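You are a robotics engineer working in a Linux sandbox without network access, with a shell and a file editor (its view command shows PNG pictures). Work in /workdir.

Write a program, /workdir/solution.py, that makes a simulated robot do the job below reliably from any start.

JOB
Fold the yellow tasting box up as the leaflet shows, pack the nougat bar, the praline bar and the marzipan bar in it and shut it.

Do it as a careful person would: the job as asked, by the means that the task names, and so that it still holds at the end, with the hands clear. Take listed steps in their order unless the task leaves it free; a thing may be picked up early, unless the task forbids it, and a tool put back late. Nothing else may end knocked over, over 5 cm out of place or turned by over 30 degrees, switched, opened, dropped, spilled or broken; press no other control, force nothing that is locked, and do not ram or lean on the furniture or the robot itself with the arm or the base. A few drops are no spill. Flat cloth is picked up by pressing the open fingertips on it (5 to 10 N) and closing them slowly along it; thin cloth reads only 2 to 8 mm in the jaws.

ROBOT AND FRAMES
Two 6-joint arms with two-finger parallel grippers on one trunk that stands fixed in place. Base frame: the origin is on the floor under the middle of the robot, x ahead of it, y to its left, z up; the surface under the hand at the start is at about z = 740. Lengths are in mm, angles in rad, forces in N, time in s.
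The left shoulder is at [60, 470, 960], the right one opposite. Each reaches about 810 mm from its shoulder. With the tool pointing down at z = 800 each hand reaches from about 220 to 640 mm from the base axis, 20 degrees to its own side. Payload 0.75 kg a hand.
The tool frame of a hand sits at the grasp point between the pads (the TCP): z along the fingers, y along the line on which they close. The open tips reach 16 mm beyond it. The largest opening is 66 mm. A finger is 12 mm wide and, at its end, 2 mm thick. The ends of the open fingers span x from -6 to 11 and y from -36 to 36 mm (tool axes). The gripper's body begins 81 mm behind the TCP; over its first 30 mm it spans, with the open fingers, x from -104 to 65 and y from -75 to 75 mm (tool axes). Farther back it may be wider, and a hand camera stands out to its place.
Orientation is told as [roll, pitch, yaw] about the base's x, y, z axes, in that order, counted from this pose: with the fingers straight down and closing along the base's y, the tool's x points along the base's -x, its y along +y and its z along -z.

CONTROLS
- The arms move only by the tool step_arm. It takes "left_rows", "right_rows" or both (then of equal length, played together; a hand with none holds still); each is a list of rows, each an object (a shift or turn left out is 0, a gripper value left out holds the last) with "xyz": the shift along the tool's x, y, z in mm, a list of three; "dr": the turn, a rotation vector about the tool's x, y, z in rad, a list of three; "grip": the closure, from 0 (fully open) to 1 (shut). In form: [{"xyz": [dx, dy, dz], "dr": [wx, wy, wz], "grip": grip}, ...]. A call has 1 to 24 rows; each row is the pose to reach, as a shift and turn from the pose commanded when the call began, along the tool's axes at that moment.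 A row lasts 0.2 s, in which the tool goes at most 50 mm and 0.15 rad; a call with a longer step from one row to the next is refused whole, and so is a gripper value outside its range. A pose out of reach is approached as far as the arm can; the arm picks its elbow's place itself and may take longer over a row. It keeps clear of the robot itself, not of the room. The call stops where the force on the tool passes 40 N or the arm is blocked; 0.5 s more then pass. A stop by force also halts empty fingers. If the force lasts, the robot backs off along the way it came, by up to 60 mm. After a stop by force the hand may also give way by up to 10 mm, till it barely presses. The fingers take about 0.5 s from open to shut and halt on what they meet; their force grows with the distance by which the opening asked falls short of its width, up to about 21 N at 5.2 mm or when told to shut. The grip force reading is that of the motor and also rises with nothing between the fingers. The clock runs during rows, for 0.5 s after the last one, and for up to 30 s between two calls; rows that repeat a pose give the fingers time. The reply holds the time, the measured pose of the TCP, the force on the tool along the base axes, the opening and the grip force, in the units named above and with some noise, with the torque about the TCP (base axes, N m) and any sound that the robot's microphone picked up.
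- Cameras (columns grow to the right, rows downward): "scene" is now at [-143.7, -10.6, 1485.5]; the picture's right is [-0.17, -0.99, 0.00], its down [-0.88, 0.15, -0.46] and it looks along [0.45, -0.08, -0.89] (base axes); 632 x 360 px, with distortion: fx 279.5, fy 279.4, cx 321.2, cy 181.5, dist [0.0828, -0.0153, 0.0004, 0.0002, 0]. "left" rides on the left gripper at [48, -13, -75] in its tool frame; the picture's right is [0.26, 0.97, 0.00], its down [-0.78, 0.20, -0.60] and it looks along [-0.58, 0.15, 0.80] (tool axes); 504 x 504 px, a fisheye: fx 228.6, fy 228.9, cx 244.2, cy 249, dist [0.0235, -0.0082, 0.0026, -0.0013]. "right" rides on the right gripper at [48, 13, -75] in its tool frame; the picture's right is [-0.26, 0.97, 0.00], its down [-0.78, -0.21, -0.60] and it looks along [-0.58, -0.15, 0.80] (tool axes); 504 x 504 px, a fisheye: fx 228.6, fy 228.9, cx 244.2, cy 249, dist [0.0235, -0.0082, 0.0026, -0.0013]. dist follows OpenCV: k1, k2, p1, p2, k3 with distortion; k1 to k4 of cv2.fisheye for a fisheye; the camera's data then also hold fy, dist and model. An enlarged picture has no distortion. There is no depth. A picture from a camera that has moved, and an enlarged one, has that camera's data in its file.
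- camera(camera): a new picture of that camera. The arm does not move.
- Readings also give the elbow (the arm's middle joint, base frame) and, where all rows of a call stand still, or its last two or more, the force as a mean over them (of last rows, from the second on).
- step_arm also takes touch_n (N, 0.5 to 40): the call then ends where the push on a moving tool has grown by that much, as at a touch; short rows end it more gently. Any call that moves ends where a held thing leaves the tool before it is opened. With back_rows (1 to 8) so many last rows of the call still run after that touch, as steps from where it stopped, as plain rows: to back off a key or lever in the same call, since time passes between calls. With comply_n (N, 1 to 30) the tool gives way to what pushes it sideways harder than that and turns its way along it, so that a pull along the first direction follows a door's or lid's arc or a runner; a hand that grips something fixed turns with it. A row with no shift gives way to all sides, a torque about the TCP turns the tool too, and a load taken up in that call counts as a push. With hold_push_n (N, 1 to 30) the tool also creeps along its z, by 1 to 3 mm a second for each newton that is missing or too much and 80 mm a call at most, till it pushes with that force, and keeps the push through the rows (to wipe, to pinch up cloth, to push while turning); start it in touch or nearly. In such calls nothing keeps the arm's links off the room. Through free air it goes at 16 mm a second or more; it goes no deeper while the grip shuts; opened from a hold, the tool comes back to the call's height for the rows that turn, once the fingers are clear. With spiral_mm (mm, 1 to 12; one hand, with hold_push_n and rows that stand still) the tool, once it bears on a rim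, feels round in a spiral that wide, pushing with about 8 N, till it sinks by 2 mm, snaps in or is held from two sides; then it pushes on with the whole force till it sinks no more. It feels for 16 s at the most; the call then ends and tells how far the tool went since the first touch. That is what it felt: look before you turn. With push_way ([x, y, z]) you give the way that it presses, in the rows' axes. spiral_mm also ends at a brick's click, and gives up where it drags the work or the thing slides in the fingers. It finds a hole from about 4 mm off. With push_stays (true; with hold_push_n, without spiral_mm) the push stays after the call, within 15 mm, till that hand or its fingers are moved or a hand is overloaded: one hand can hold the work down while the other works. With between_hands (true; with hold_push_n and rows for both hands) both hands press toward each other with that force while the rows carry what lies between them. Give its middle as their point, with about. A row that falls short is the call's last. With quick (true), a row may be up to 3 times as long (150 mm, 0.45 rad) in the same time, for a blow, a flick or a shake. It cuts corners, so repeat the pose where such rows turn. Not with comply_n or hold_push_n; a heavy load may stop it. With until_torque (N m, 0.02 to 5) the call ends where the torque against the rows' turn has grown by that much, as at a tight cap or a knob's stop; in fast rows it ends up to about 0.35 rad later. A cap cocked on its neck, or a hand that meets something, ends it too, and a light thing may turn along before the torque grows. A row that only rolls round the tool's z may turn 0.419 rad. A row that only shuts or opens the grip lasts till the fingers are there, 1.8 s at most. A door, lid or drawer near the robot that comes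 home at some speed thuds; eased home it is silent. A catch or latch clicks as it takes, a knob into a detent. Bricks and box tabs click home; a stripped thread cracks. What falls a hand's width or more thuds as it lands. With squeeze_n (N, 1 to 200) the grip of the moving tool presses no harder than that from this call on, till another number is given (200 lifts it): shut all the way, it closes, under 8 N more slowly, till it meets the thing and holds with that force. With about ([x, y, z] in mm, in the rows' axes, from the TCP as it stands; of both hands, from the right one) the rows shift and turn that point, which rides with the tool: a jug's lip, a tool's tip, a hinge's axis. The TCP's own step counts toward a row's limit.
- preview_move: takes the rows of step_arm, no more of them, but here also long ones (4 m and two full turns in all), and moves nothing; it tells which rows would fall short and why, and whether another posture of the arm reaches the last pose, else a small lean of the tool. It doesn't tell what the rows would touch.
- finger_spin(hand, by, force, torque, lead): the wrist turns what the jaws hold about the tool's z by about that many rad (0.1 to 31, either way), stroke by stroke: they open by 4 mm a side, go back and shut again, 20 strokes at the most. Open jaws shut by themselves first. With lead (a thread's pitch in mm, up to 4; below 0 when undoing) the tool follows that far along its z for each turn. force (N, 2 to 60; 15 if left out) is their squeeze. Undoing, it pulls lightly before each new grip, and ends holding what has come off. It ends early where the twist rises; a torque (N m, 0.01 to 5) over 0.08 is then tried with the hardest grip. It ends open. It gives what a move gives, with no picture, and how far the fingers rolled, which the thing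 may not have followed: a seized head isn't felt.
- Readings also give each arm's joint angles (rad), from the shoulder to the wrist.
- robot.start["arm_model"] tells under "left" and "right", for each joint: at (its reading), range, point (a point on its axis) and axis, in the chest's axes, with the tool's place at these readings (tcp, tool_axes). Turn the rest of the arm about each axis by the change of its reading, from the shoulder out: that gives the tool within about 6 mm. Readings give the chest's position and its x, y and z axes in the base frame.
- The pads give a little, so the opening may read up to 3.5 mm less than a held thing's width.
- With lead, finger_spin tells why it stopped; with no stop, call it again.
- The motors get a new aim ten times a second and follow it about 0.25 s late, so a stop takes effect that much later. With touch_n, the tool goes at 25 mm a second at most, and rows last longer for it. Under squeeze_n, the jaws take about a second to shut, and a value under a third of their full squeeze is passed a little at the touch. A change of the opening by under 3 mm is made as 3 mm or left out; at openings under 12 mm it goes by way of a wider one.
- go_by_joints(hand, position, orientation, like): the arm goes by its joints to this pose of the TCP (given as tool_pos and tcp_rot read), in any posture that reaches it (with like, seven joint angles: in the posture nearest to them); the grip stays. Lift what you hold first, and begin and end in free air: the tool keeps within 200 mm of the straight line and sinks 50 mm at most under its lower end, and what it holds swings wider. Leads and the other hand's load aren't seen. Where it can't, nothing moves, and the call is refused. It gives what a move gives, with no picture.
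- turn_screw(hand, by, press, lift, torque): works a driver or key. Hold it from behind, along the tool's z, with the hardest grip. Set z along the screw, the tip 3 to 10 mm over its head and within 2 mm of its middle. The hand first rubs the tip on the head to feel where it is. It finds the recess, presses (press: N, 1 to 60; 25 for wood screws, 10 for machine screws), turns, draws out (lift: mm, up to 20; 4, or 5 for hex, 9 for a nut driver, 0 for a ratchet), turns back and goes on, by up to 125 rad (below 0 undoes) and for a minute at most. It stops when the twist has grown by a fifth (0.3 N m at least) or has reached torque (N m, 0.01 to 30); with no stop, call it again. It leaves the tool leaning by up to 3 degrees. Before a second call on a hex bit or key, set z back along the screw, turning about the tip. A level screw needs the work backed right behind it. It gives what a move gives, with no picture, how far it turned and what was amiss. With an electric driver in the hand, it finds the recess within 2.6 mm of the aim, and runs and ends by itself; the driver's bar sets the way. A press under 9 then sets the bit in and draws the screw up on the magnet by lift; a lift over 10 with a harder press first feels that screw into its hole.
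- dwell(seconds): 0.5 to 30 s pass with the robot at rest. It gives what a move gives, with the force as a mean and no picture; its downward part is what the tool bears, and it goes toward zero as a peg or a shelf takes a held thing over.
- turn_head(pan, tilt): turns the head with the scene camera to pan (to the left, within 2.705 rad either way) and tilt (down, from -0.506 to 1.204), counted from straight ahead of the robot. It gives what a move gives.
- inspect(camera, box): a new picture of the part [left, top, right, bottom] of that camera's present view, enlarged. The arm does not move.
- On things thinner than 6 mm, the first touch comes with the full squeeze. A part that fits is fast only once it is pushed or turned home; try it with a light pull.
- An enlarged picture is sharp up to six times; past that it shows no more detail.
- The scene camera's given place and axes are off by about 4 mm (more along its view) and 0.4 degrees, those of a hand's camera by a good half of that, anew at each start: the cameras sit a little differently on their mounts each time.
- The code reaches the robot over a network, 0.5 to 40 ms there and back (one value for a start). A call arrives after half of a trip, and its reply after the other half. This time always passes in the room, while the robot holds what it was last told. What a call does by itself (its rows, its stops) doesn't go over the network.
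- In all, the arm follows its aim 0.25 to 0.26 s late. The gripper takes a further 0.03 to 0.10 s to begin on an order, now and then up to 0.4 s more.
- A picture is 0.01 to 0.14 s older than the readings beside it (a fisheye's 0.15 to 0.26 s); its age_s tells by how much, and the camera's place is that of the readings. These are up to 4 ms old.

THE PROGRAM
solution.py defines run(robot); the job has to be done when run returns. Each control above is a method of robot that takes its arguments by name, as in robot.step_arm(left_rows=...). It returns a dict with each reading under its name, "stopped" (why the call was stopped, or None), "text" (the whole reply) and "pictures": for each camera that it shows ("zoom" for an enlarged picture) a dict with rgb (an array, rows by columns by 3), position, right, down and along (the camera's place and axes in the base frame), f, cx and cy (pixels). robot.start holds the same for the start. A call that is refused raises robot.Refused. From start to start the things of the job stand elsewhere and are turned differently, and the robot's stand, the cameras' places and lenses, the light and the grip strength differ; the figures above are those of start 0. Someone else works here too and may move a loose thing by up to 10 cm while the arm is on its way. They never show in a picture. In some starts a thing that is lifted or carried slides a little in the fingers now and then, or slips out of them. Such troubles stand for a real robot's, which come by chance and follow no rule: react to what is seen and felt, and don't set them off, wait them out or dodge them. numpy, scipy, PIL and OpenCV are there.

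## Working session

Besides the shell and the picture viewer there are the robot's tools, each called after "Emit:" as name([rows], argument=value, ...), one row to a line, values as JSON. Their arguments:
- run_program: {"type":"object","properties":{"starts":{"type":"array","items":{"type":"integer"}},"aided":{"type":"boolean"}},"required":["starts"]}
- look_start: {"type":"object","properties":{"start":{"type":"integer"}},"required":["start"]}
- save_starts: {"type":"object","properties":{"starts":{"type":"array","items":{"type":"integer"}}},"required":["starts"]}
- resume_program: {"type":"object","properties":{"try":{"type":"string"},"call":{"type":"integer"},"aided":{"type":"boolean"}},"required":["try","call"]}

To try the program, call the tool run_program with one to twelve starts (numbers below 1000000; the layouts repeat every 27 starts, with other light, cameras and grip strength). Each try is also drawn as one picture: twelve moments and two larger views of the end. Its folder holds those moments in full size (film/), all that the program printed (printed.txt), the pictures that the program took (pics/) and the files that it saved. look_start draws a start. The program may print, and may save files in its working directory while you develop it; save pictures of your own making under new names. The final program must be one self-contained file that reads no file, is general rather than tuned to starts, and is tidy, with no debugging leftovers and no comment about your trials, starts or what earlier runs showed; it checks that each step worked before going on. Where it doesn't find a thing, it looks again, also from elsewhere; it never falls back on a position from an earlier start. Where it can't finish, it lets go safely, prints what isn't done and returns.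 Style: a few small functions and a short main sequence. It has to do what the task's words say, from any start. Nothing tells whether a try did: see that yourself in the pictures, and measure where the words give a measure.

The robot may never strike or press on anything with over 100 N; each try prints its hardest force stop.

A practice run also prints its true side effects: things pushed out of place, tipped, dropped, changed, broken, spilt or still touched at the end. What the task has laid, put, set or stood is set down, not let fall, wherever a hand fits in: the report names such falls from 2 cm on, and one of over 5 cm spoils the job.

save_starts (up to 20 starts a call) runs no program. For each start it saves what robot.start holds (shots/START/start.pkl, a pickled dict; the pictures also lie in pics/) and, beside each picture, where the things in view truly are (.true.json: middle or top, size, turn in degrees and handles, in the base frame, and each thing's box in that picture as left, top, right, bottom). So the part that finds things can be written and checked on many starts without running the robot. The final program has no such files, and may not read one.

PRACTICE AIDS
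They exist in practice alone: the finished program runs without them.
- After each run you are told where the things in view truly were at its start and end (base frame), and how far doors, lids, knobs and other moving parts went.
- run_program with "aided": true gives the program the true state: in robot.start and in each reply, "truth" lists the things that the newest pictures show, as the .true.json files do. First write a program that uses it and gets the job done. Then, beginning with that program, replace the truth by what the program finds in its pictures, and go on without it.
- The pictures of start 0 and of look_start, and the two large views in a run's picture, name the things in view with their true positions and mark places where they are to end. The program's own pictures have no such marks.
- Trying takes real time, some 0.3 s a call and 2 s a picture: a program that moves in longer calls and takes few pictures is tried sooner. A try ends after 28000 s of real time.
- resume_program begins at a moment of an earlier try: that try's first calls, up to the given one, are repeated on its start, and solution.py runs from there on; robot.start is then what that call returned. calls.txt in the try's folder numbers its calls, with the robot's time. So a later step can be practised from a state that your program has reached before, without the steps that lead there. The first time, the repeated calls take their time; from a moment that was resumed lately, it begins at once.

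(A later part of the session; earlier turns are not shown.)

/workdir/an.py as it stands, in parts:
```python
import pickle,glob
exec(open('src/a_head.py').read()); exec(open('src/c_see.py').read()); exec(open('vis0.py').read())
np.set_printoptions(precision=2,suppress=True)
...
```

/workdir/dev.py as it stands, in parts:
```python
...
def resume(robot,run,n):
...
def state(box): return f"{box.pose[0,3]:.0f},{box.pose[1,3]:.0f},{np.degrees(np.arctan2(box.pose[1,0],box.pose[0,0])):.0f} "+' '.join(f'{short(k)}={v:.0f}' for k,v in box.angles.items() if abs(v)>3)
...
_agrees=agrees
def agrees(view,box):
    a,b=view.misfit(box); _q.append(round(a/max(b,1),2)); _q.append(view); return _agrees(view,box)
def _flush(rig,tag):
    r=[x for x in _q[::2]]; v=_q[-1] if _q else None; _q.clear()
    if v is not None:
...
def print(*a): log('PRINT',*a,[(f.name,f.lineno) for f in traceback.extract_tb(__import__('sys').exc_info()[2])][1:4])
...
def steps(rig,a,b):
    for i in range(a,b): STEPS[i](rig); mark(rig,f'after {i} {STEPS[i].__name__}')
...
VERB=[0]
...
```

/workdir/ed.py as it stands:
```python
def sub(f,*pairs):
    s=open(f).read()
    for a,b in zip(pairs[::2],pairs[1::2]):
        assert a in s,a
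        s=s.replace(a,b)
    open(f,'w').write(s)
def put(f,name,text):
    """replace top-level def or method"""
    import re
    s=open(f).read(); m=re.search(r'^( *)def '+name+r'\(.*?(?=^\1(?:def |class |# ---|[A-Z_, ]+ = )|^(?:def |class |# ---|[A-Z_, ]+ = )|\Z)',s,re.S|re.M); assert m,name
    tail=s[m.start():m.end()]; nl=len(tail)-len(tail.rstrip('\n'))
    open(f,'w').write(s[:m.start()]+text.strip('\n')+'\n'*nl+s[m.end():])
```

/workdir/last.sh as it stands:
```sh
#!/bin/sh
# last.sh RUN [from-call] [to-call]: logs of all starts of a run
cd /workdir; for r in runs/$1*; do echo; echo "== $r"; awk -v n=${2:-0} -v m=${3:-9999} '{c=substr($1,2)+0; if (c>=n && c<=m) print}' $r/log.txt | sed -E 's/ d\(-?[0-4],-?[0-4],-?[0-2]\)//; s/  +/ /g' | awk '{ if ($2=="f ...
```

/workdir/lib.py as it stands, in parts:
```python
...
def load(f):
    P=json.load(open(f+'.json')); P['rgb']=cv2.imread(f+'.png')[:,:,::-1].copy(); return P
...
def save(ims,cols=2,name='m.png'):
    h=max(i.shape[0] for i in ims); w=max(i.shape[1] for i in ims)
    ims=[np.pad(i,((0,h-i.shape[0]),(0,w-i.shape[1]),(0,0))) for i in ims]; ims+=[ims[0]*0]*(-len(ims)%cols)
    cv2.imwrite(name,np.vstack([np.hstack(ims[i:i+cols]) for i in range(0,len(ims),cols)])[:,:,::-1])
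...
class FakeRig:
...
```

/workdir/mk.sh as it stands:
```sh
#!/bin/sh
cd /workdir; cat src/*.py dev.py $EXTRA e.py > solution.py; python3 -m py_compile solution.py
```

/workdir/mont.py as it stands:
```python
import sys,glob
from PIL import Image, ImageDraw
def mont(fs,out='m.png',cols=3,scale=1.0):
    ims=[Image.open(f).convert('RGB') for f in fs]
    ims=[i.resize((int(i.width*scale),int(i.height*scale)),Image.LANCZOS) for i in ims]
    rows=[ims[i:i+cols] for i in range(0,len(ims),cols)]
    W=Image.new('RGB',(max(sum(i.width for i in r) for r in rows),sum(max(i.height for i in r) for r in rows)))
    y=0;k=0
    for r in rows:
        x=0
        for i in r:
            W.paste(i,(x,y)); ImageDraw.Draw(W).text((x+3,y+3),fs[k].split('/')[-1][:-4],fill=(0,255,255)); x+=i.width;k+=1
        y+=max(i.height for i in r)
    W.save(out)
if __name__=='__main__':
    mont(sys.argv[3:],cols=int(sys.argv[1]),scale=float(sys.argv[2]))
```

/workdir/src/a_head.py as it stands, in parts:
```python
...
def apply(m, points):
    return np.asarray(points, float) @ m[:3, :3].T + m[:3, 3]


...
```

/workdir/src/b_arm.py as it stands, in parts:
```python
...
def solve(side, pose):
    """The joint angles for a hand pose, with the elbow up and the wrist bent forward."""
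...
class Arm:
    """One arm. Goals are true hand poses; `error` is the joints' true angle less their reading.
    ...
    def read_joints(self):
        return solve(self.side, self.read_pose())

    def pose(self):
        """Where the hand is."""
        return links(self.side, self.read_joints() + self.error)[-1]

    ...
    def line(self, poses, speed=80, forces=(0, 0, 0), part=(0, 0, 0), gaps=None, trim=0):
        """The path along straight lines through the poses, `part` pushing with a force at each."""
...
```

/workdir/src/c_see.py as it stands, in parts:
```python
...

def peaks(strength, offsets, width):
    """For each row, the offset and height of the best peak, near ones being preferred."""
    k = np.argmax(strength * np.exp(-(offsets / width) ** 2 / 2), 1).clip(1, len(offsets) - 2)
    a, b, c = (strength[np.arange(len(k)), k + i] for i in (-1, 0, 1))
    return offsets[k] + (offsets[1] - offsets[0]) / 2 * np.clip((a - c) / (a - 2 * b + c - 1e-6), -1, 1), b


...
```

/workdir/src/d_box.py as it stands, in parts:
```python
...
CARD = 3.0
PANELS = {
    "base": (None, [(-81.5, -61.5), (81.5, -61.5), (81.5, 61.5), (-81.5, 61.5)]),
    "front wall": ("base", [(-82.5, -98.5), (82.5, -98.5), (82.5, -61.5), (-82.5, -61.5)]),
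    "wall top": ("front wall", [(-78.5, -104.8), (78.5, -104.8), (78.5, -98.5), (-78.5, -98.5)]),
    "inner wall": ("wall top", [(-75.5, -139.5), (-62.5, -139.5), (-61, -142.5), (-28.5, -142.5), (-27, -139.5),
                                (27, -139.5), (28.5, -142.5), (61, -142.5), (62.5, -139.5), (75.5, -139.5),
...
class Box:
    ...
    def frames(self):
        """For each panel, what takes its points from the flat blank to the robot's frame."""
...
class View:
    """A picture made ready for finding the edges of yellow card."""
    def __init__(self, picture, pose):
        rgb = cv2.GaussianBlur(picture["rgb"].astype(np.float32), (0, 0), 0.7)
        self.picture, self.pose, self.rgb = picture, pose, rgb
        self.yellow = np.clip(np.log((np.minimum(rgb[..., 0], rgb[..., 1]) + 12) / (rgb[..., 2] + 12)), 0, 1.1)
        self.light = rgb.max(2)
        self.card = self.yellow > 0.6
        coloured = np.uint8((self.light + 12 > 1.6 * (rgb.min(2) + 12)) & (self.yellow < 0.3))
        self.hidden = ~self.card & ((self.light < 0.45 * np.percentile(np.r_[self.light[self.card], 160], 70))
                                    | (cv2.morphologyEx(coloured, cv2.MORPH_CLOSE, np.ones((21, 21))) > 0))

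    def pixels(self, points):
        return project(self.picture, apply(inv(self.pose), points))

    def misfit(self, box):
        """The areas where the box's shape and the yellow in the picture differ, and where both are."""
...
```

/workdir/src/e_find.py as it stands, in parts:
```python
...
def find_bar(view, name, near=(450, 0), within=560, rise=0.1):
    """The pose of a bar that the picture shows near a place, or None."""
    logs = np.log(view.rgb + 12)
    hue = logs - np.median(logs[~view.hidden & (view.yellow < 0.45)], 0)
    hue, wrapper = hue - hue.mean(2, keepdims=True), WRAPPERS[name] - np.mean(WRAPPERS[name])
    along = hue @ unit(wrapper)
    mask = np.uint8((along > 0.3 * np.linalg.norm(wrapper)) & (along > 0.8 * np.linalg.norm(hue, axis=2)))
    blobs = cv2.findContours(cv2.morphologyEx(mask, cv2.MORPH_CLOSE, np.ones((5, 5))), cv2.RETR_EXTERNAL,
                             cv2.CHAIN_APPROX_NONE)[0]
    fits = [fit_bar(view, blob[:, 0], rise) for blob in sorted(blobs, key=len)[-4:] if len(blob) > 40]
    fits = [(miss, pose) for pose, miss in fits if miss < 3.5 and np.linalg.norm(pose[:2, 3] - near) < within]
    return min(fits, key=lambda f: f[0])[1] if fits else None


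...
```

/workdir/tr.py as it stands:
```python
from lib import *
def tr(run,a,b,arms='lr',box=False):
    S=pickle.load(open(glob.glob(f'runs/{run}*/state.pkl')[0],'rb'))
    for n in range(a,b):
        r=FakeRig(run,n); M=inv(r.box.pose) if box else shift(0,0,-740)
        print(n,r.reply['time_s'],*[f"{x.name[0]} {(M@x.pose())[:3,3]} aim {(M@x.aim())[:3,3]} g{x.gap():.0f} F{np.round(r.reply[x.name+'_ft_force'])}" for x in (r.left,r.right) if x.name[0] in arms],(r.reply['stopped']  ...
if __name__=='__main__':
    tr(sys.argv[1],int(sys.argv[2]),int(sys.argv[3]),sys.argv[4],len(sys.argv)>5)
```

Emit:
resume_program(try="078_start4", call=451, aided=true)

```text
start 4: the program ran to its end; ended at 901 s after 151 calls; force stops 0; side effects: none; picture: runs/081_start4/film.png
truly, at the start (base frame, mm): yellow tasting box middle [478.0, -55.0, 741.0], turned 7.0 degrees; nougat bar middle [370.0, -277.0, 750.0], turned 1.0 degrees; yellow tasting box inside top [478.0, -53.0, 743.0], turned 7.0 degrees; praline bar middle [570.0, -272.0, 750.0], turned -176.0 degrees; marzipan bar middle [487.0, 314.0, 750.0], turned -165.0 degrees; yellow tasting box left lid wing middle [369.0, 91.0, 741.0], turned to 0.0 degrees (shut 90.0, open 0.0); yellow tasting box left back ear middle [369.0, 12.0, 741.0], turned to 0.0 degrees (shut 90.0, open 0.0); yellow tasting box inner wall middle [493.0, -178.0, 741.0], turned to 0.0 degrees (shut 90.0, open 0.0); yellow tasting box lid middle [459.0, 99.0, 741.0], turned to -0.0 degrees (shut 90.0, open 0.0); yellow tasting box lid flap middle [450.0, 169.0, 741.0], turned to 0.0 degrees (shut 90.0, open 0.0); yellow tasting box wall top middle [490.0, -156.0, 741.0], turned to -0.0 degrees (shut 90.0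, open 0.0); yellow tasting box left front ear middle [389.0, -147.0, 741.0], turned to 0.0 degrees (shut 90.0, open 0.0); yellow tasting box front wall middle [488.0, -135.0, 741.0], turned to -0.0 degrees (shut 90.0, open 0.0); yellow tasting box back wall middle [468.0, 25.0, 741.0], turned to -0.0 degrees (shut 90.0, open 0.0); yellow tasting box left side middle [378.0, -67.0, 741.0], turned to 0.0 degrees (shut 90.0, open 0.0); yellow tasting box right lid wing middle [548.0, 113.0, 741.0], turned to 0.0 degrees (shut 90.0, open 0.0)
truly, at the end (base frame, mm): yellow tasting box middle [368.0, 1.0, 741.0], turned -90.0 degrees; nougat bar middle [370.0, -43.0, 753.0], turned -89.0 degrees; yellow tasting box inside top [370.0, 1.0, 743.0], turned -90.0 degrees; praline bar middle [376.0, -134.0, 750.0], turned -91.0 degrees; marzipan bar middle [487.0, 314.0, 750.0], turned -165.0 degrees; yellow tasting box left lid wing middle [473.0, 77.0, 825.0], turned to 93.1 degrees (shut 90.0, open 0.0); yellow tasting box left side middle [368.0, 83.0, 760.0], turned to 88.7 degrees (shut 90.0, open 0.0); yellow tasting box right side middle [368.0, -81.0, 760.0], turned to 88.7 degrees (shut 90.0, open 0.0); yellow tasting box right lid wing middle [473.0, -78.0, 825.0], turned to 85.2 degrees (shut 90.0, open 0.0); yellow tasting box left front ear middle [310.0, 60.0, 760.0], turned to 89.4 degrees (shut 90.0, open 0.0); yellow tasting box right front ear middle [309.0, -58.0, 760.0], turned to 89.4 degrees (shut 90.0, open 0.0); yellow tasting box left back ear middle [428.0, 62.0, 760.0], turned to 84.2 degrees (shut 90.0, open 0.0); yellow tasting box right back ear middle [428.0, -60.0, 760.0], turned to 84.2 degrees (shut 90.0, open 0.0)
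truly, parts that move: yellow tasting box left lid wing turns from 90 (shut) to 0 (open) degrees: 0 at the start, 0 to 93.1 on the way, 93.1 at the end; yellow tasting box left back ear turns from 90 (shut) to 0 (open) degrees: 0 at the start, 0 to 84.5 on the way, 84.2 at the end; yellow tasting box inner wall turns from 90 (shut) to 0 (open) degrees: 0 at the start, 0 to 95.6 on the way, 94.2 at the end; yellow tasting box lid turns from 90 (shut) to 0 (open) degrees: -0 at the start, -0.4 to 40.4 on the way, 17.2 at the end; yellow tasting box lid flap turns from 90 (shut) to 0 (open) degrees: 0 at the start, 0 to 100 on the way, 57 at the end; yellow tasting box wall top turns from 90 (shut) to 0 (open) degrees: -0 at the start, -0 to 87 on the way, 84.6 at the end; yellow tasting box left front ear turns from 90 (shut) to 0 (open) degrees: 0 at the start, 0 to 90.8 on the way, 89.4 at the end; yellow tasting box front wall turns from 90 (shut) to 0 (open) degrees: -0 at the start, -0 to 90.9 on the way, 89.2 at the end
```

```bash
cd /workdir && W=900 ./last.sh 081
```

```text
== runs/081_start4

#451 bend_on_lid left lid flap 95 (0, 162) 90 | look l [-1,2,-3] 0.09 384,-57,1 RLW=85 LLW=93 BW=18 RBE=83 LBE=84 RS=88 LS=88 IW=96 WT=83 (10,5)/(12,4) | look r [-1,1,4] 0.02 384,-57,1 | held (0, 162) [3,160,6] | look l [-1,0,0] 0.03 386,-57,1 tilt18 flap=24 (14,3)/(14,1) (16,12)/(19,15) | peek 386,-57,1 tilt18 flap=100/27 | peek NEAR 7 finger-finger 459 | survey 0.03 386,-61,1 flap=57 LFE=89 FW=89
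#481 raise_back | look r [-3,-1,-5] 0.03 386,-61,1 | look l [2,3,1] 0.07 382,-59,2 | survey 0.04 383,-59,1 WT=87/79 IW=92/98 LLW=93/87 lid=18
#499 MARK after 5 fold_back t 763.2 real 85
#499 slide_tray | look r [0,2,3] 0.04 383,-59,1 WT=87/79 IW=92/98 BW=45/39 | survey 0.02 371,4,-90
#512 slide_tray | look r [1,0,0] 0.03 371,4,-90 WT=86/79 | survey 0.02 368,1,-90
#525 bar nougat [ 374. -274.] nou(370,-277,750,1) pra(570,-272,750,-176) mar(487,314,750,-165)
#527 put_in nougat 45 | look r [2,0,0] 0.14 368,1,-90 RFE=89 | survey 0.04 368,1,-90
#553 bar nougat [375. -39.] nou(370,-43,753,-89) pra(570,-272,750,-176) mar(487,314,750,-165)
#553 put_in praline 0 | look r [0,0,0] 0.25 368,1,-90
#568 PRINT put_in: the box is not as it was [('put_in', 1220), ('look', 1472), ('look', 695)] | survey 0.03 368,1,-90
#578 put_in praline 0 | look r [0,0,0] 0.25 368,1,-90
#592 PRINT put_in: the box is not as it was [('put_in', 1220), ('look', 1472), ('look', 695)] | survey 0.03 368,1,-90
#602 EXC [('experiment', 1543), ('steps', 1496), ('fill', 1365), ('pack', 1317), ('attempt', 1481)] AssertionError('too many failures')
```

```bash
cd /workdir && ls runs/081_start4/*.jpg | tr '\n' ' '; cat lib.py; python3 mont.py 3 1 runs/081_start4/v53[5-9].jpg runs/081_start4/v568.jpg runs/081_start4/v578.jpg
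```

```text
runs/081_start4/v454.jpg runs/081_start4/v459.jpg runs/081_start4/v462.jpg runs/081_start4/v481.jpg runs/081_start4/v484.jpg runs/081_start4/v491.jpg runs/081_start4/v499.jpg runs/081_start4/v502.jpg runs/081_start4/v512.jpg runs/081_start4/v514.jpg runs/081_start4/v524.jpg runs/081_start4/v539.jpg runs/081_start4/v552.jpg runs/081_start4/v565.jpg runs/081_start4/v577.jpg runs/081_start4/v589.jpg runs/081_start4/v601.jpg import glob,json,pickle,sys,copy,time
for _f in sorted(glob.glob('/workdir/src/*.py')): exec(compile(open(_f).read(),_f,'exec'))
np.set_printoptions(precision=1,suppress=True,linewidth=200)
def load(f):
    P=json.load(open(f+'.json')); P['rgb']=cv2.imread(f+'.png')[:,:,::-1].copy(); return P
def draw(view,m,s=1):
    im=cv2.resize(view.picture['rgb'],None,fx=s,fy=s)
    for p,g in zip(m.pixels,m.good): cv2.circle(im,tuple(int(round(v)) for v in (p+.5)*s-.5),1,(0,0,255) if g else (255,0,0),-1)
    return im
def save(ims,cols=2,name='m.png'):
    h=max(i.shape[0] for i in ims); w=max(i.shape[1] for i in ims)
    ims=[np.pad(i,((0,h-i.shape[0]),(0,w-i.shape[1]),(0,0))) for i in ims]; ims+=[ims[0]*0]*(-len(ims)%cols)
    cv2.imwrite(name,np.vstack([np.hstack(ims[i:i+cols]) for i in range(0,len(ims),cols)])[:,:,::-1])
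def ang(box): return {k:round(v,1) for k,v in box.angles.items() if abs(v)>1.5}
def where(m): return np.array([m[0,3],m[1,3],np.degrees(np.arctan2(m[1,0],m[0,0]))])
class FakeRig:
    def __init__(s,run,n):
        st,arms,s.reply=pickle.load(open(glob.glob(f'/workdir/runs/{run}*/state.pkl')[0],'rb'))[n]
        s.__dict__.update(st)
        if isinstance(st.get('box'),dict): s.box=Box.__new__(Box); s.box.lid_down=False; s.box.__dict__.update(st['box'])
        for nm,d in zip(('left','right'),arms):
            a=Arm.__new__(Arm); a.__dict__.update(d); a.rig=s; setattr(s,nm,a)Traceback (most recent call last):
  File "/workdir/mont.py", line 16, in <module>
    mont(sys.argv[3:],cols=int(sys.argv[1]),scale=float(sys.argv[2]))
    ~~~~^^^^^^^^^^^^^^^^^^^^^^^^^^^^^^^^^^^^^^^^^^^^^^^^^^^^^^^^^^^^^
  File "/workdir/mont.py", line 4, in mont
    ims=[Image.open(f).convert('RGB') for f in fs]
         ~~~~~~~~~~^^^
    fp = builtins.open(filename, "rb")
FileNotFoundError: [Errno 2] No such file or directory: 'runs/081_start4/v568.jpg'
```

View /workdir/m.png

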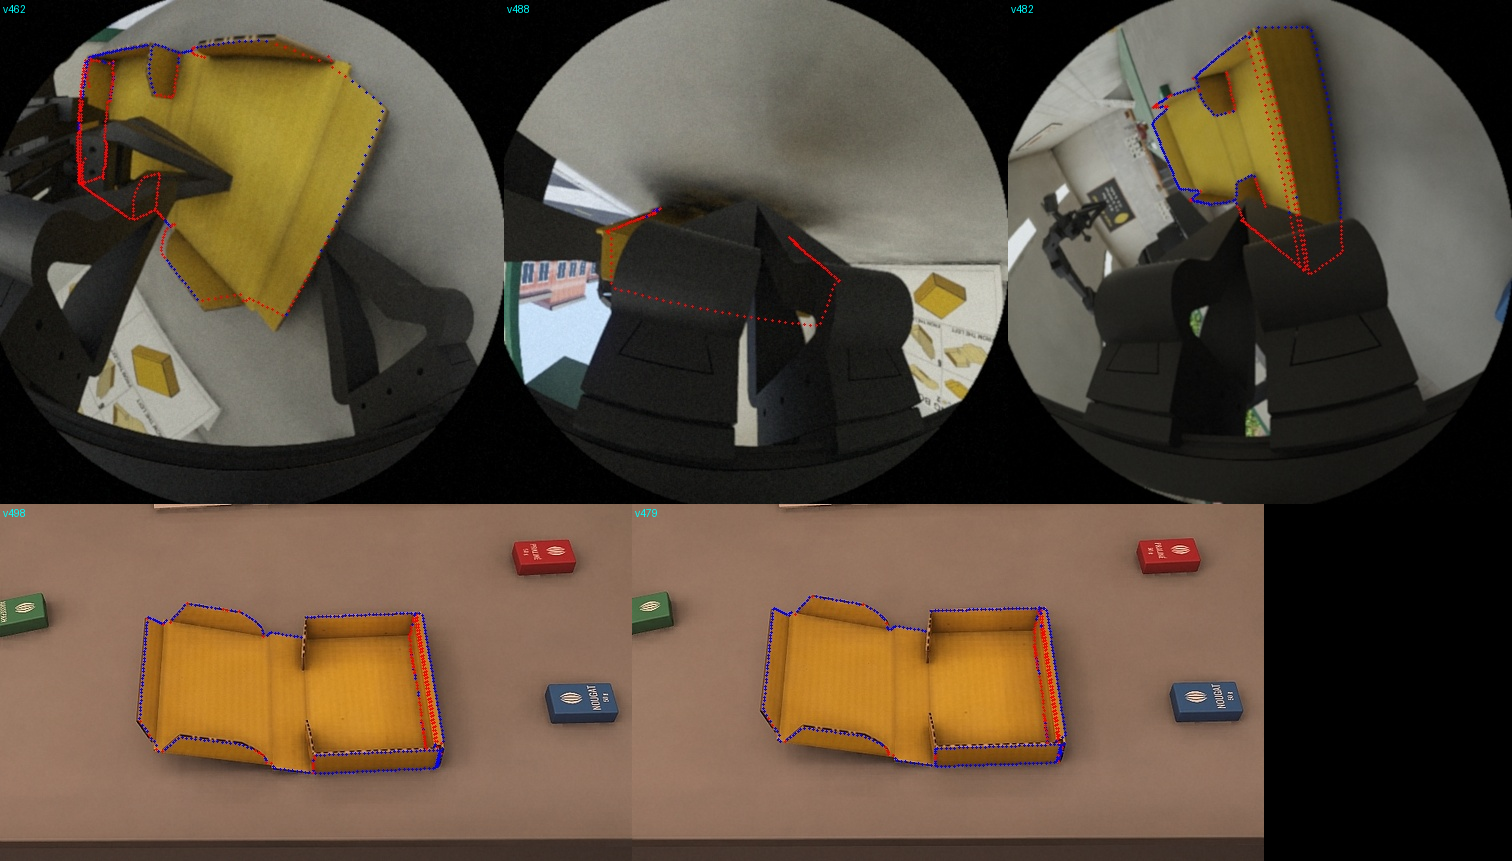

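```bash
cd /workdir && sed -i "s/^if __name__=='__main__':/if __name__=='__main__':\n    import os; os.path.exists('m.png') and os.remove('m.png')/" mont.py && python3 mont.py 3 0.8 runs/081_start4/v539.jpg runs/081_start4/v565.jpg runs/081_start4/v577.jpg; ls runs/081_start4/pics | grep -v json | tr '\n' ' '
```

```text
504_zoom.png 507_left.png 512_right.png 515_left.png 527_scene.png 534_zoom.png 537_right.png 544_left.png 553_zoom.png 556_right.png 566_zoom.png 569_right.png 579_zoom.png 580_zoom.png 581_zoom.png 582_zoom.png 585_right.png 587_right.png 594_right.png 608_zoom.png 609_zoom.png 612_right.png 614_right.png 621_right.png 633_zoom.png 634_zoom.png 637_right.png 639_right.png 646_right.png 658_zoom.png 659_zoom.png 
```

View /workdir/m.png

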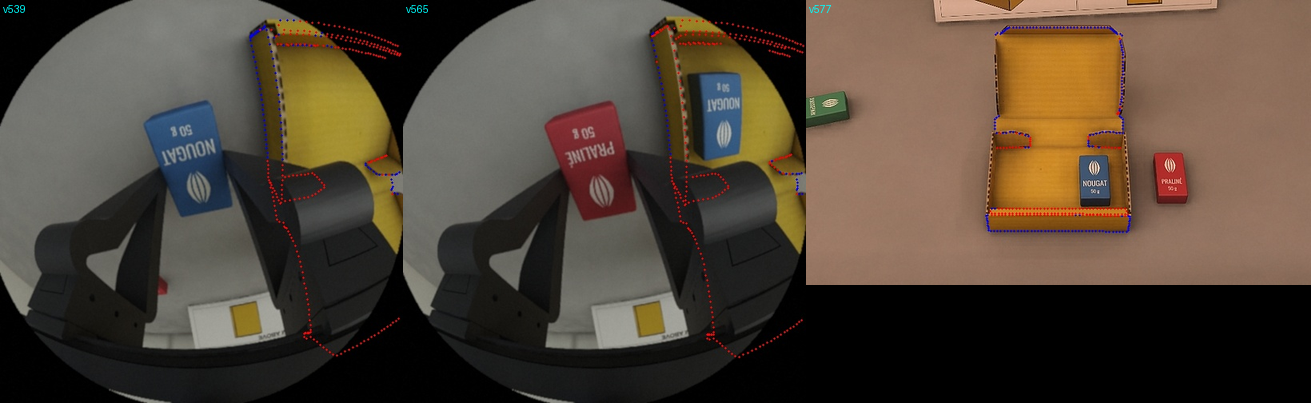

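```bash
cd /workdir && cat > t1.py <<'E'
from lib import *
def shape_of(self,box):
    shape = np.zeros(self.card.shape, np.uint8)
    for frame, (_, outline) in zip(box.frames().values(), PANELS.values()):
        corners = np.column_stack([outline, np.full(len(outline), CARD / 2)])
        rim = np.linspace(corners, np.roll(corners, -1, 0), 8, endpoint=False, axis=1).reshape(-1, 3)
        cv2.fillPoly(shape, [np.int32(self.pixels(apply(frame, rim)).round())], 1)
    return shape
def vis(v,box):
    s=shape_of(v,box); near=cv2.dilate(s,np.ones((41,41),np.uint8))>0
    im=v.picture['rgb'].copy(); im[v.hidden]=im[v.hidden]//2+np.uint8([0,0,90]); im[((s>0)!=v.card)&near&~v.hidden]=(255,0,0); return im
if __name__=='__main__':
    ims=[]
    for n,f in (539,'594_right'),(565,'621_right'):
        r=FakeRig('081',n); P=load('runs/081_start4/pics/'+f); v=View(P,r.right.pose()@r.right.mount); print(v.misfit(r.box)); ims.append(vis(v,r.box))
    save(ims)
E
python3 t1.py
```

```text
(np.int64(3562), np.int64(26251))
(np.int64(5387), np.int64(18839))
```

View /workdir/m.png

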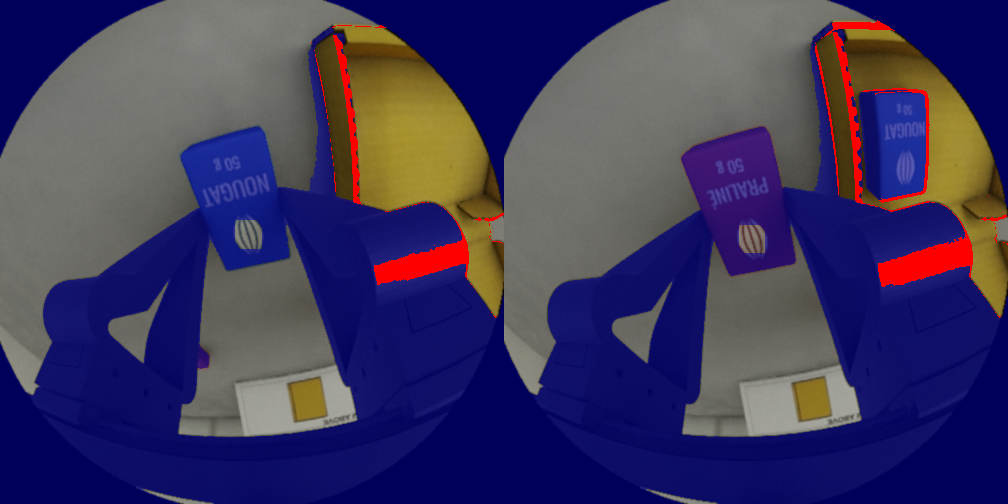

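```bash
cd /workdir && python3 - <<'E'
from ed import *
sub('src/d_box.py','''        coloured = np.uint8((self.light + 12 > 1.6 * (rgb.min(2) + 12)) & (self.yellow < 0.3))
        self.hidden = ~self.card & ((self.light < 0.45 * np.percentile(np.r_[self.light[self.card], 160], 70))
                                    | (cv2.morphologyEx(coloured, cv2.MORPH_CLOSE, np.ones((21, 21))) > 0))
''','''        # The dark hands and the bars may hide card, and its cut edges are not yellow.
        other = ((self.light < 0.45 * np.percentile(np.r_[self.light[self.card], 160], 70))
                 | (self.light + 12 > 1.6 * (rgb.min(2) + 12)) & (self.yellow < 0.3))
        edge = 15 if picture.get("model") == "fisheye" else 1
        self.hidden = ~self.card & (fill_gaps(other, edge + 20) | fill_gaps(other | self.card, edge))
''')
sub('src/c_see.py','''def peaks(''','''def fill_gaps(mask, width):
    return cv2.morphologyEx(np.uint8(mask), cv2.MORPH_CLOSE, np.ones((width, width))) > 0


def peaks(''')
sub('src/e_find.py','''    mask = np.uint8((along > 0.3 * np.linalg.norm(wrapper)) & (along > 0.8 * np.linalg.norm(hue, axis=2)))
    blobs = cv2.findContours(cv2.morphologyEx(mask, cv2.MORPH_CLOSE, np.ones((5, 5))), cv2.RETR_EXTERNAL,
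                             cv2.CHAIN_APPROX_NONE)[0]
''','''    mask = fill_gaps((along > 0.3 * np.linalg.norm(wrapper)) & (along > 0.8 * np.linalg.norm(hue, axis=2)), 5)
    blobs = cv2.findContours(np.uint8(mask), cv2.RETR_EXTERNAL, cv2.CHAIN_APPROX_NONE)[0]
''')
sub('dev.py','''_q.append(view); return _agrees(view,box)''','''_q.append(view)
    if a>0.12*b: pickle.dump((view.picture,view.pose,dict(box.__dict__)),open(f'bad{_N[0]}.pkl','wb'))
    return _agrees(view,box)''')
E
python3 t1.py
cat > e.py <<'E'
def experiment(robot):
    VERB[0]=1; rig=resume(robot,'081',524); steps(rig,6,8)
E
./mk.sh
```

```text
(np.int64(165), np.int64(26251))
(np.int64(772), np.int64(18839))
```

Emit:
resume_program(try="081_start4", call=524, aided=true)

```text
start 4: the program ran to its end; ended at 984 s after 126 calls; force stops 0; side effects: none; picture: runs/082_start4/film.png
truly, at the start (base frame, mm): yellow tasting box middle [478.0, -55.0, 741.0], turned 7.0 degrees; nougat bar middle [370.0, -277.0, 750.0], turned 1.0 degrees; yellow tasting box inside top [478.0, -53.0, 743.0], turned 7.0 degrees; praline bar middle [570.0, -272.0, 750.0], turned -176.0 degrees; marzipan bar middle [487.0, 314.0, 750.0], turned -165.0 degrees; yellow tasting box left lid wing middle [369.0, 91.0, 741.0], turned to 0.0 degrees (shut 90.0, open 0.0); yellow tasting box left back ear middle [369.0, 12.0, 741.0], turned to 0.0 degrees (shut 90.0, open 0.0); yellow tasting box inner wall middle [493.0, -178.0, 741.0], turned to 0.0 degrees (shut 90.0, open 0.0); yellow tasting box lid middle [459.0, 99.0, 741.0], turned to -0.0 degrees (shut 90.0, open 0.0); yellow tasting box lid flap middle [450.0, 169.0, 741.0], turned to 0.0 degrees (shut 90.0, open 0.0); yellow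 tasting box wall top middle [490.0, -156.0, 741.0], turned to -0.0 degrees (shut 90.0, open 0.0); yellow tasting box left front ear middle [389.0, -147.0, 741.0], turned to 0.0 degrees (shut 90.0, open 0.0); yellow tasting box front wall middle [488.0, -135.0, 741.0], turned to -0.0 degrees (shut 90.0, open 0.0); yellow tasting box back wall middle [468.0, 25.0, 741.0], turned to -0.0 degrees (shut 90.0, open 0.0); yellow tasting box left side middle [378.0, -67.0, 741.0], turned to 0.0 degrees (shut 90.0, open 0.0); yellow tasting box right lid wing middle [548.0, 113.0, 741.0], turned to 0.0 degrees (shut 90.0, open 0.0)
truly, at the end (base frame, mm): yellow tasting box middle [389.0, -61.0, 741.0], turned -1.0 degrees; nougat bar middle [432.0, -59.0, 753.0], turned -1.0 degrees; yellow tasting box inside top [390.0, -59.0, 743.0], turned -1.0 degrees; praline bar middle [391.0, -58.0, 753.0], turned 2.0 degrees; marzipan bar middle [345.0, -64.0, 753.0], turned 0.0 degrees; yellow tasting box wall top middle [389.0, -120.0, 779.0], turned to 87.8 degrees (shut 90.0, open 0.0); yellow tasting box front wall middle [389.0, -123.0, 760.0], turned to 89.1 degrees (shut 90.0, open 0.0); yellow tasting box inner wall middle [389.0, -116.0, 761.0], turned to 91.1 degrees (shut 90.0, open 0.0); yellow tasting box lid flap middle [390.0, 14.0, 890.0], turned to 62.7 degrees (shut 90.0, open 0.0); yellow tasting box left side middle [308.0, -60.0, 760.0], turned to 88.7 degrees (shut 90.0, open 0.0); yellow tasting box lid middle [390.0, 25.0, 827.0], turned to 37.2 degrees (shut 90.0, open 0.0); yellow tasting box left lid wing middle [314.0, 12.0, 830.0], turned to 93.1 degrees (shut 90.0, open 0.0); yellow tasting box right side middle [471.0, -62.0, 760.0], turned to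 88.6 degrees (shut 90.0, open 0.0)
truly, parts that move: yellow tasting box left lid wing turns from 90 (shut) to 0 (open) degrees: 0 at the start, 0 to 93.1 on the way, 93.1 at the end; yellow tasting box left back ear turns from 90 (shut) to 0 (open) degrees: 0 at the start, 0 to 109.5 on the way, 88.5 at the end; yellow tasting box inner wall turns from 90 (shut) to 0 (open) degrees: 0 at the start, 0 to 96 on the way, 91.1 at the end; yellow tasting box lid turns from 90 (shut) to 0 (open) degrees: -0 at the start, -0.4 to 68.1 on the way, 37.2 at the end; yellow tasting box lid flap turns from 90 (shut) to 0 (open) degrees: 0 at the start, 0 to 116.5 on the way, 62.7 at the end; yellow tasting box wall top turns from 90 (shut) to 0 (open) degrees: -0 at the start, -0 to 87.8 on the way, 87.8 at the end; yellow tasting box left front ear turns from 90 (shut) to 0 (open) degrees: 0 at the start, 0 to 89.6 on the way, 89.4 at the end; yellow tasting box front wall turns from 90 (shut) to 0 (open) degrees: -0 at the start, -0 to 90.9 on the way, 89.1 at the end
```

```bash
cd /workdir && W=900 ./last.sh 082
```

```text
== runs/082_start4

#525 bar nougat [ 374. -274.] nou(370,-277,750,1) pra(570,-272,750,-176) mar(487,314,750,-165)
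#527 put_in nougat 45 | look r [2,0,0] 0.01 368,1,-90 RS=89 RBE=84 RFE=89 RLW=85 WT=85/79 IW=94 BW=44 FW=89 lid=17 flap=57 LBE=84 | survey 0.02 368,1,-90 LLW=93 LS=89
#553 bar nougat [373. -40.] nou(370,-43,753,-90) pra(570,-272,750,-176) mar(487,314,750,-165)
#553 put_in praline 0 | look r [1,0,-1] 0.01 368,1,-90 WT=85/79 | survey 0.03 368,1,-90
#580 put_in marzipan -45 | look l [5,-2,11] 0.03 368,1,-90 LFE=89 WT=85/78 RBE=84/91 | survey 0.08 369,-5,-90
#605 MARK after 6 fill t 905.5 real 187
#605 slide_tray | look r [0,0,-1] 0.04 369,-5,-90 WT=85/78 | survey 0.14 387,-55,0
#618 shut_lid | look r [-3,0,0] 0.04 387,-55,0 | look l [-6,5,-11] 0.06 386,-56,0 WT=87/80 | look r [3,0,3] 0.03 386,-56,0 lid=60 WT=88/80 flap=57/51 BW=91 IW=91/98 LBE=90 RBE=90 | survey 0.52 0.57 389,-61,-1 d(2,6,-177) WT=88/81 IW=91/98 flap=63/53 lid=37/86
#650 EXC [('experiment', 1550), ('steps', 1503), ('shut', 1375), ('fold', 1299), ('survey', 1483), ('survey', 691)] Trouble('the box is not found')
```

```bash
cd /workdir && python3 tr.py 082 622 642 lr b | sed -E 's/F\[[^]]*\]//g; s/ +/ /g'; ls runs/082_start4/*.jpg runs/082_start4/film| tr '\n' ' ' | sed 's#runs/082_start4/##g'
```

```text
622 942.8 l [-92.4 446.4 249.9] aim [-91.9 451.8 240. ] g42 r [ 2.6 -50.5 51.6] aim [ -0. -49. 42.] g0 
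623 943.5 l [-92.3 446.4 249.9] aim [-91.9 451.8 240. ] g42 r [ 2. -47.8 46. ] aim [ -0. -49. 42.] g0 
624 944.3 l [-92.3 446.4 249.9] aim [-91.9 451.8 240. ] g42 r [ 2.1 -46.1 44.4] aim [ -0. -49. 42.] g0 
625 945.0 l [-92.4 446.4 249.9] aim [-91.9 451.8 240. ] g42 r [ -1.5 -47.2 42. ] aim [ -0. -49. 42.] g0 
626 946.1 l [-92.4 446.4 249.9] aim [-91.9 451.8 240. ] g42 r [ -4.3 -48.7 38. ] aim [ -0. -49. 42.] g0 
627 949.2 l [ 6.3 175.5 52.7] aim [ -0. 179.8 39.6] g66 r [ -4.8 -48.7 37.8] aim [ -0. -49. 42.] g0 
628 949.2 l [ 1.6 182.1 41.5] aim [ -4.9 186.6 28.7] g66 r [ -5.3 -47.3 37.8] aim [ -0.5 -47.6 42. ] g0 
629 953.3 l [ 2.5 36.3 59.9] aim [ 0. 39.2 48.8] g66 r [ -5.3 -47.6 37.6] aim [ -0.5 -47.6 42. ] g0 
630 954.8 l [ 2.4 35.9 59.8] aim [ 0. 39.2 48.8] g66 r [ 1.6 -83. 79.8] aim [ -0.8 -82.9 70.8] g0 
631 956.3 l [ 2.5 36. 59.8] aim [ 0. 39.2 48.8] g66 r [ 1. -143.2 130.6] aim [ -0.8 -142.9 120.8] g0 
632 961.7 l [ 2.5 36. 59.8] aim [ 0. 39.2 48.8] g66 r [ 1.9 -150.2 110.2] aim [ 0. -151.5 89.1] g0 
633 965.2 l [ 2.5 36. 59.8] aim [ 0. 39.2 48.8] g66 r [ 2.9 -153.6 99.1] aim [ 0. -151.5 89.1] g0 
634 966.9 l [ 2.5 36. 59.8] aim [ 0. 39.2 48.8] g66 r [ 1.9 -94.7 54.3] aim [ 0. -93.5 45.2] g0 
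635 966.9 l [ 3. 35.2 59.8] aim [ 0.5 38.4 48.8] g66 r [ 6. -95.8 57.1] aim [ 4.2 -94.5 47.9] g0 
636 968.0 l [ 3.1 35.2 59.8] aim [ 0.5 38.4 48.8] g66 r [ 2.3 -85.9 53. ] aim [ -0. -83.5 44.1] g0 
637 969.1 l [ 3.1 35.2 59.8] aim [ 0.5 38.4 48.8] g66 r [ 2.9 -64.8 46.2] aim [ 0. -63.5 44.1] g0 
638 970.0 l [ 3.1 35.2 59.8] aim [ 0.5 38.4 48.8] g66 r [ 1.4 -60.3 41.6] aim [ 0. -53.5 44.1] g0 
639 970.7 l [ 4.7 36.3 60.5] aim [ 0.5 38.4 48.8] g66 r [ 3.4 -57.3 40.7] aim [ 0. -48.5 44.1] g0 
640 971.4 l [ 5.6 36.8 60.9] aim [ 0.5 38.4 48.8] g66 r [ 1.3 -49. 42.8] aim [ 0. -48.5 44.1] g0 
641 972.4 l [ 5.5 37.2 59.7] aim [ 0.5 38.4 48.8] g66 r [ -1.4 -42.4 41.4] aim [ -0. -50.5 35.2] g0 
v539.jpg v551.jpg v566.jpg v579.jpg v591.jpg v603.jpg v607.jpg v618.jpg v621.jpg v628.jpg v635.jpg v650.jpg  film: 00_681s.png 01_717s.png 02_717s.png 03_755s.png 04_796s.png 05_839s.png 06_839s.png 07_883s.png 08_931s.png 09_982s.png 10_982s.png 11_984s.png 
```

```bash
cd /workdir && python3 tr.py 082 642 647 lr b | sed -E 's/F\[[^]]*\]//g; s/ +/ /g'; python3 - <<'E'
from lib import *
np.set_printoptions(precision=0)
for run,ns in (('081',(451,462,491,499,524)),('082',(539,566,585,590,591,603,607,621,627,628,635))):
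  for n in ns:
    try: r=FakeRig(run,n)
    except KeyError: continue
    print(n,*[f"{a.name[0]} err {a.error*1e3} lead {a.lead*1e3} lag {(a.goal-a.read_joints())*1e3}" for a in (r.left,r.right)])
print(r.left.friction*1e3,r.right.friction*1e3)
E
python3 mont.py 3 0.8 runs/082_start4/v{591,628,635,618,650}.jpg
```

```text
642 973.7 l [ 6.6 32.3 60.2] aim [ 0.5 38.4 32.8] g66 r [ -1. -43.4 40.3] aim [ -0. -50.5 35.2] g0 
643 975.2 l [ 6.8 31.1 59.9] aim [ 0.5 38.4 32.8] g65 r [ 2. -92.6 78. ] aim [ 0. -91.5 69.1] g0 
644 977.9 l [ 6.9 31.5 59.3] aim [ 0.5 38.4 27.8] g64 r [ 1.5 -93.5 78.6] aim [ 0. -91.5 69.1] g0 
645 979.5 l [ 6.7 38.3 96.1] aim [ 0.5 38.4 90. ] g66 r [ 0.3 -95.5 138.4] aim [ 0. -91.5 131.4] g0 
646 982.4 l [-91.1 450.3 250.2] aim [-90.9 452.5 240. ] g66 r [ -88.5 -349.6 247.6] aim [ -84.2 -347.5 240. ] g0 
462 l err [-28. -16.  26.  86. -15. -11.] lead [-1. 12. -4. -2. -4. -9.] lag [-1. -4.  4. -2.  2.  2.] r err [-11.  10. -26.   4.  56.  14.] lead [ 0. 13.  6. -3.  4.  2.] lag [ -4.   8.   8.  66. -11. -17.]
491 l err [-36. -19.  25.  80. -13. -13.] lead [ 3. 13. -8.  3. -5. -3.] lag [ 4. 27.  6.  1. -7. -6.] r err [-11.  17. -22.  -0.  53.  17.] lead [ 3. 13.  6. -3. -7.  3.] lag [-32.   7.   5.  49.  28. -10.]
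499 l err [-36. -19.  25.  80. -13. -13.] lead [  3. -26.   7.  -3.   3.   3.] lag [ 9. 34.  5. -8.  1. 14.] r err [-11.  17. -22.  -0.  53.  17.] lead [  3. -28.   6.  -3.   4.  -3.] lag [ 20.  34.   1. -18. -11.  18.]
524 l err [-36. -19.  25.  80. -13. -13.] lead [  3. -26.   7.  -3.   3.   3.] lag [ 7. 34.  5. -6.  0. 11.] r err [ -7.  15. -26.  -7.  51.   9.] lead [ -3. -28.   6.  21.   4.   3.] lag [ 15.  37.   1. -33. -13.  10.]
539 l err [-36. -19.  25.  80. -13. -13.] lead [  3. -26.   7.  -3.   3.   3.] lag [ 6. 34.  5. -6.  0. 10.] r err [-10.  16. -29.  -6.  50.   8.] lead [ 3. 13. -4. -6.  4.  3.] lag [  7.  24. -16.  12.   2.  -6.]
566 l err [-36. -19.  25.  80. -13. -13.] lead [  3. -26.   7.  -3.   3.   3.] lag [ 6. 34.  5. -6.  0. 10.] r err [-11.  18. -30.  -6.  48.   8.] lead [  3. -28.   6. -13.  -7.  -3.] lag [  6.  17.  -7.  21.   6. -14.]
585 l err [-36. -19.  25.  80. -13. -13.] lead [ 3. 13.  7. -3. -5.  3.] lag [-2. 25. 11. -3. -8.  5.] r err [-11.  18. -30.  -6.  48.   8.] lead [ -3. -28.   6.   9.  -7.  -3.] lag [ 21.  41.  -9. -20.  -1.  16.]
590 l err [-36. -19.  25.  80. -13. -13.] lead [ 3. 13. -8. -9.  3.  3.] lag [ 5. 17. 10. 27. -0. -3.] r err [-11.  18. -30.  -6.  48.   8.] lead [ -3. -28.   6.   9.  -7.  -3.] lag [ 21.  41.  -9. -20.  -1.  16.]
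591 l err [-40. -41.  21.  79. -11. -13.] lead [ 3. 13. -8. -9.  3.  3.] lag [ 5. 17. 10. 27. -0. -3.] r err [-11.  18. -30.  -6.  48.   8.] lead [ -3. -28.   6.   9.  -7.  -3.] lag [ 21.  41.  -9. -20.  -1.  16.]
603 l err [-40. -41.  21.  79. -11. -13.] lead [ -2. -26.   7.  23.   3.  -3.] lag [ -1.  30.   6. -30.   8.   5.] r err [-11.  18. -30.  -6.  48.   8.] lead [ -3. -28.   6.   9.  -7.  -3.] lag [ 21.  41.  -9. -20.  -1.  16.]
607 l err [-40. -41.  21.  79. -11. -13.] lead [ -2. -26.   7.  23.   3.  -3.] lag [  5.  34.   4. -31.   3.   7.] r err [-12.  20. -29.  -4.  48.   7.] lead [ 3. 13. -4.  9. -7. -3.] lag [ -1.  24. -21.   7.   7. -15.]
621 l err [-40. -41.  21.  79. -11. -13.] lead [ -2. -26.   7.  23.   3.  -3.] lag [  5.  34.   5. -31.   3.   7.] r err [-11.  20. -25.  -4.  53.  17.] lead [ 3. 13. -4.  3. -7.  3.] lag [  5.  26. -11.  -3.   4.   0.]
627 l err [-40. -41.  21.  79. -11. -13.] lead [ 3. 13. -8.  3. -5. -3.] lag [ -3.  25.  14.  16.   3. -26.] r err [-11.  20. -25.  -4.  53.  17.] lead [ 3. 13.  6. -3. -7.  3.] lag [-16.  15.   2.  50.  50.  -7.]
628 l err [-42. -25.  34.  71. -15. -14.] lead [ 3. 13. -8.  3. -5. -3.] lag [ -3.  25.  14.  16.   3. -26.] r err [-11.  20. -25.  -4.  53.  17.] lead [ 3. 13.  6. -3. -7.  3.] lag [-16.  15.   2.  50.  50.  -7.]
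635 l err [-42. -25.  34.  71. -15. -14.] lead [ 3. 13. -8. -3.  3.  3.] lag [ -7.  15.  15.  37. -10. -21.] r err [-16.  16. -28.  -2.  55.  17.] lead [ 3. 13. -4.  3. -7.  3.] lag [  3.  27. -11.   4.   4. -14.]
[[  3.  13.   7.   3.   3.   3.]
 [ -2. -26.  -8.  -3.  -5.  -3.]] [[  3.  13.   6.   3.   4.   3.]
 [ -3. -28.  -4.  -3.  -7.  -3.]]
```

View /workdir/m.png

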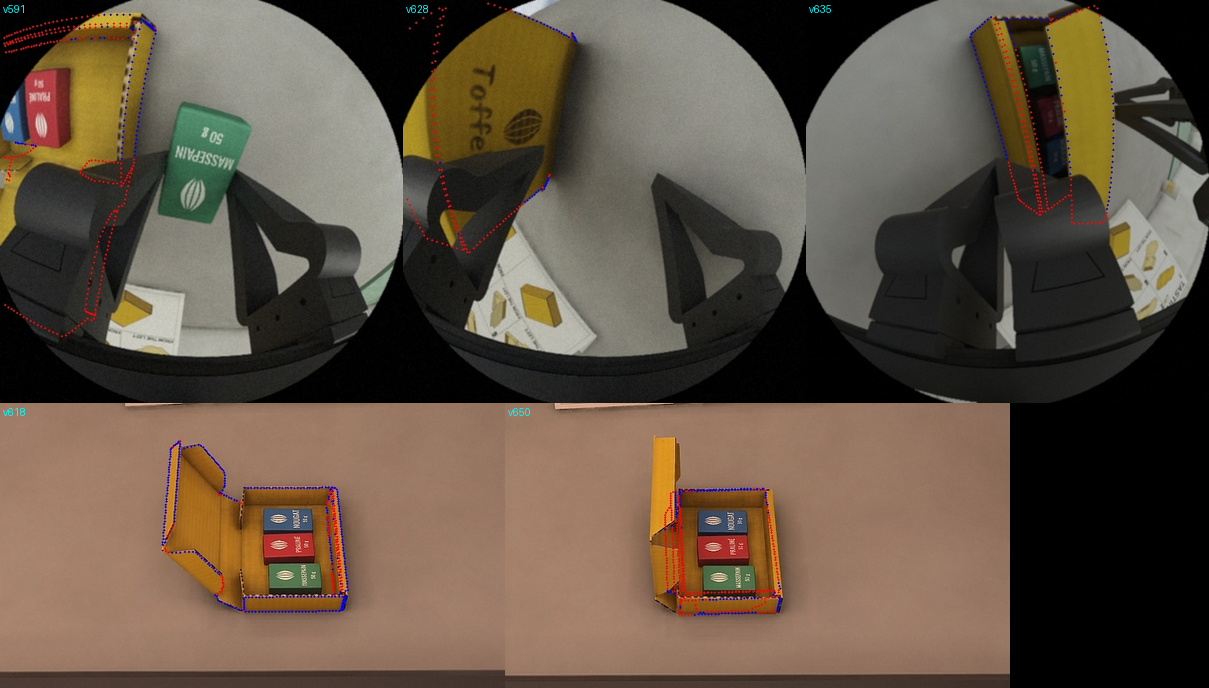

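```bash
cd /workdir && ls runs | tr '\n' ' ' | tail -c 900; cat > t2.py <<'E'
from lib import *
import matplotlib; matplotlib.use('Agg'); import matplotlib.pyplot as plt
E
python3 t2.py; cat > t2.py <<'E'
from lib import *
rows=[]
for f in sorted(glob.glob('runs/0[6-9]*/state.pkl')):
    run=f.split('/')[1]; 
    if int(run[:3])<66: continue
    S=pickle.load(open(f,'rb')); last={}
    for n in sorted(S):
        st,arms,reply=S[n]
        for d in arms:
            a=Arm.__new__(Arm); a.__dict__.update(d); a.rig=SimpleNamespace(reply=reply)
            if np.abs(a.strain).max()>1e-6: last[a.name]=None; continue
            q=a.read_joints(); c=solve(a.side,a.command)
            if last.get(a.name) is not None and np.abs(c-last[a.name]).max()>0.01 and a.pose()[2,3]>765:
                rows.append(np.r_[int(run.split('start')[1]),a.side,q,(c-q)*1e3,np.sign(a.lead),c-last[a.name]])
            last[a.name]=c
R=np.array(rows); np.save('lag.npy',R); print(R.shape, np.unique(R[:,0],return_counts=True))
E
python3 t2.py
```

```text
_start9 010_start9 011_start9 012_start9 013_start9 014_start9 015_start9 016_start9 017_start9 018_start9 019_start9 020_start9 021_start9 022_start9 023_start9 024_start9 025_start9 026_start9 027_start9 028_start9 029_start9 030_start9 031_start9 032_start9 033_start9 034_start9 035_start9 036_start9 037_start9 038_start9 039_start9 040_start9 041_start9 042_start9 043_start9 044_start9 045_start9 046_start9 047_start9 048_start9 049_start9 050_start9 051_start9 052_start9 053_start9 054_start9 055_start9 056_start9 057_start9 058_start9 059_start9 060_start9 061_start9 062_start9 063_start9 064_start9 065_start0 065_start10 065_start4 065_start7 066_start0 066_start4 066_start7 067_start0 067_start4 068_start0 068_start4 069_start0 069_start4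 070_start4 071_start4 072_start4 073_start4 074_start4 075_start4 076_start4 077_start4 078_start4 079_start4 080_start4 081_start4 082_start4 (1236, 26) (array([0., 4., 7.]), array([421, 761,  54]))Traceback (most recent call last):
  File "/workdir/t2.py", line 2, in <module>
    import matplotlib; matplotlib.use('Agg'); import matplotlib.pyplot as plt
    ^^^^^^^^^^^^^^^^^
ModuleNotFoundError: No module named 'matplotlib'
```

```bash
cd /workdir && cat > t3.py <<'E'
import numpy as np,cv2
R=np.load('lag.npy'); st,side,q,d,sg=R[:,0],R[:,1],R[:,2:8],R[:,8:14],R[:,14:20]
def sc(x,y,c,t,xr,yr=(-50,50)):
    im=np.full((260,400,3),255,np.uint8)
    for v in range(-40,50,20): cv2.line(im,(0,int(130-v*2.6)),(400,int(130-v*2.6)),(200,200,200) if v else (0,0,0))
    for a,b,k in zip(x,y,c): cv2.circle(im,(int((a-xr[0])/(xr[1]-xr[0])*400),int(130-b*2.6)),2,(0,0,255) if k>0 else (255,0,0),-1)
    cv2.putText(im,f'{t} {xr}',(3,12),0,.45,(0,0,0)); return im
rows=[]
for s,sd in (4,1),(4,-1),(0,1):
    m=(st==s)&(side==sd)
    rows.append(np.hstack([sc(q[m,1],d[m,1],sg[m,1],f's{s} {sd} shoulder vs q1',(-.5,1.2)),sc(q[m,1]+q[m,2],d[m,2],sg[m,2],'elbow vs q1+q2',(1.5,3.5)),sc(q[m,4],d[m,4],sg[m,4],'q4',(0,2.2))]))
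cv2.imwrite('m.png',np.vstack(rows))
E
python3 t3.py
```

```text
(no output)
```

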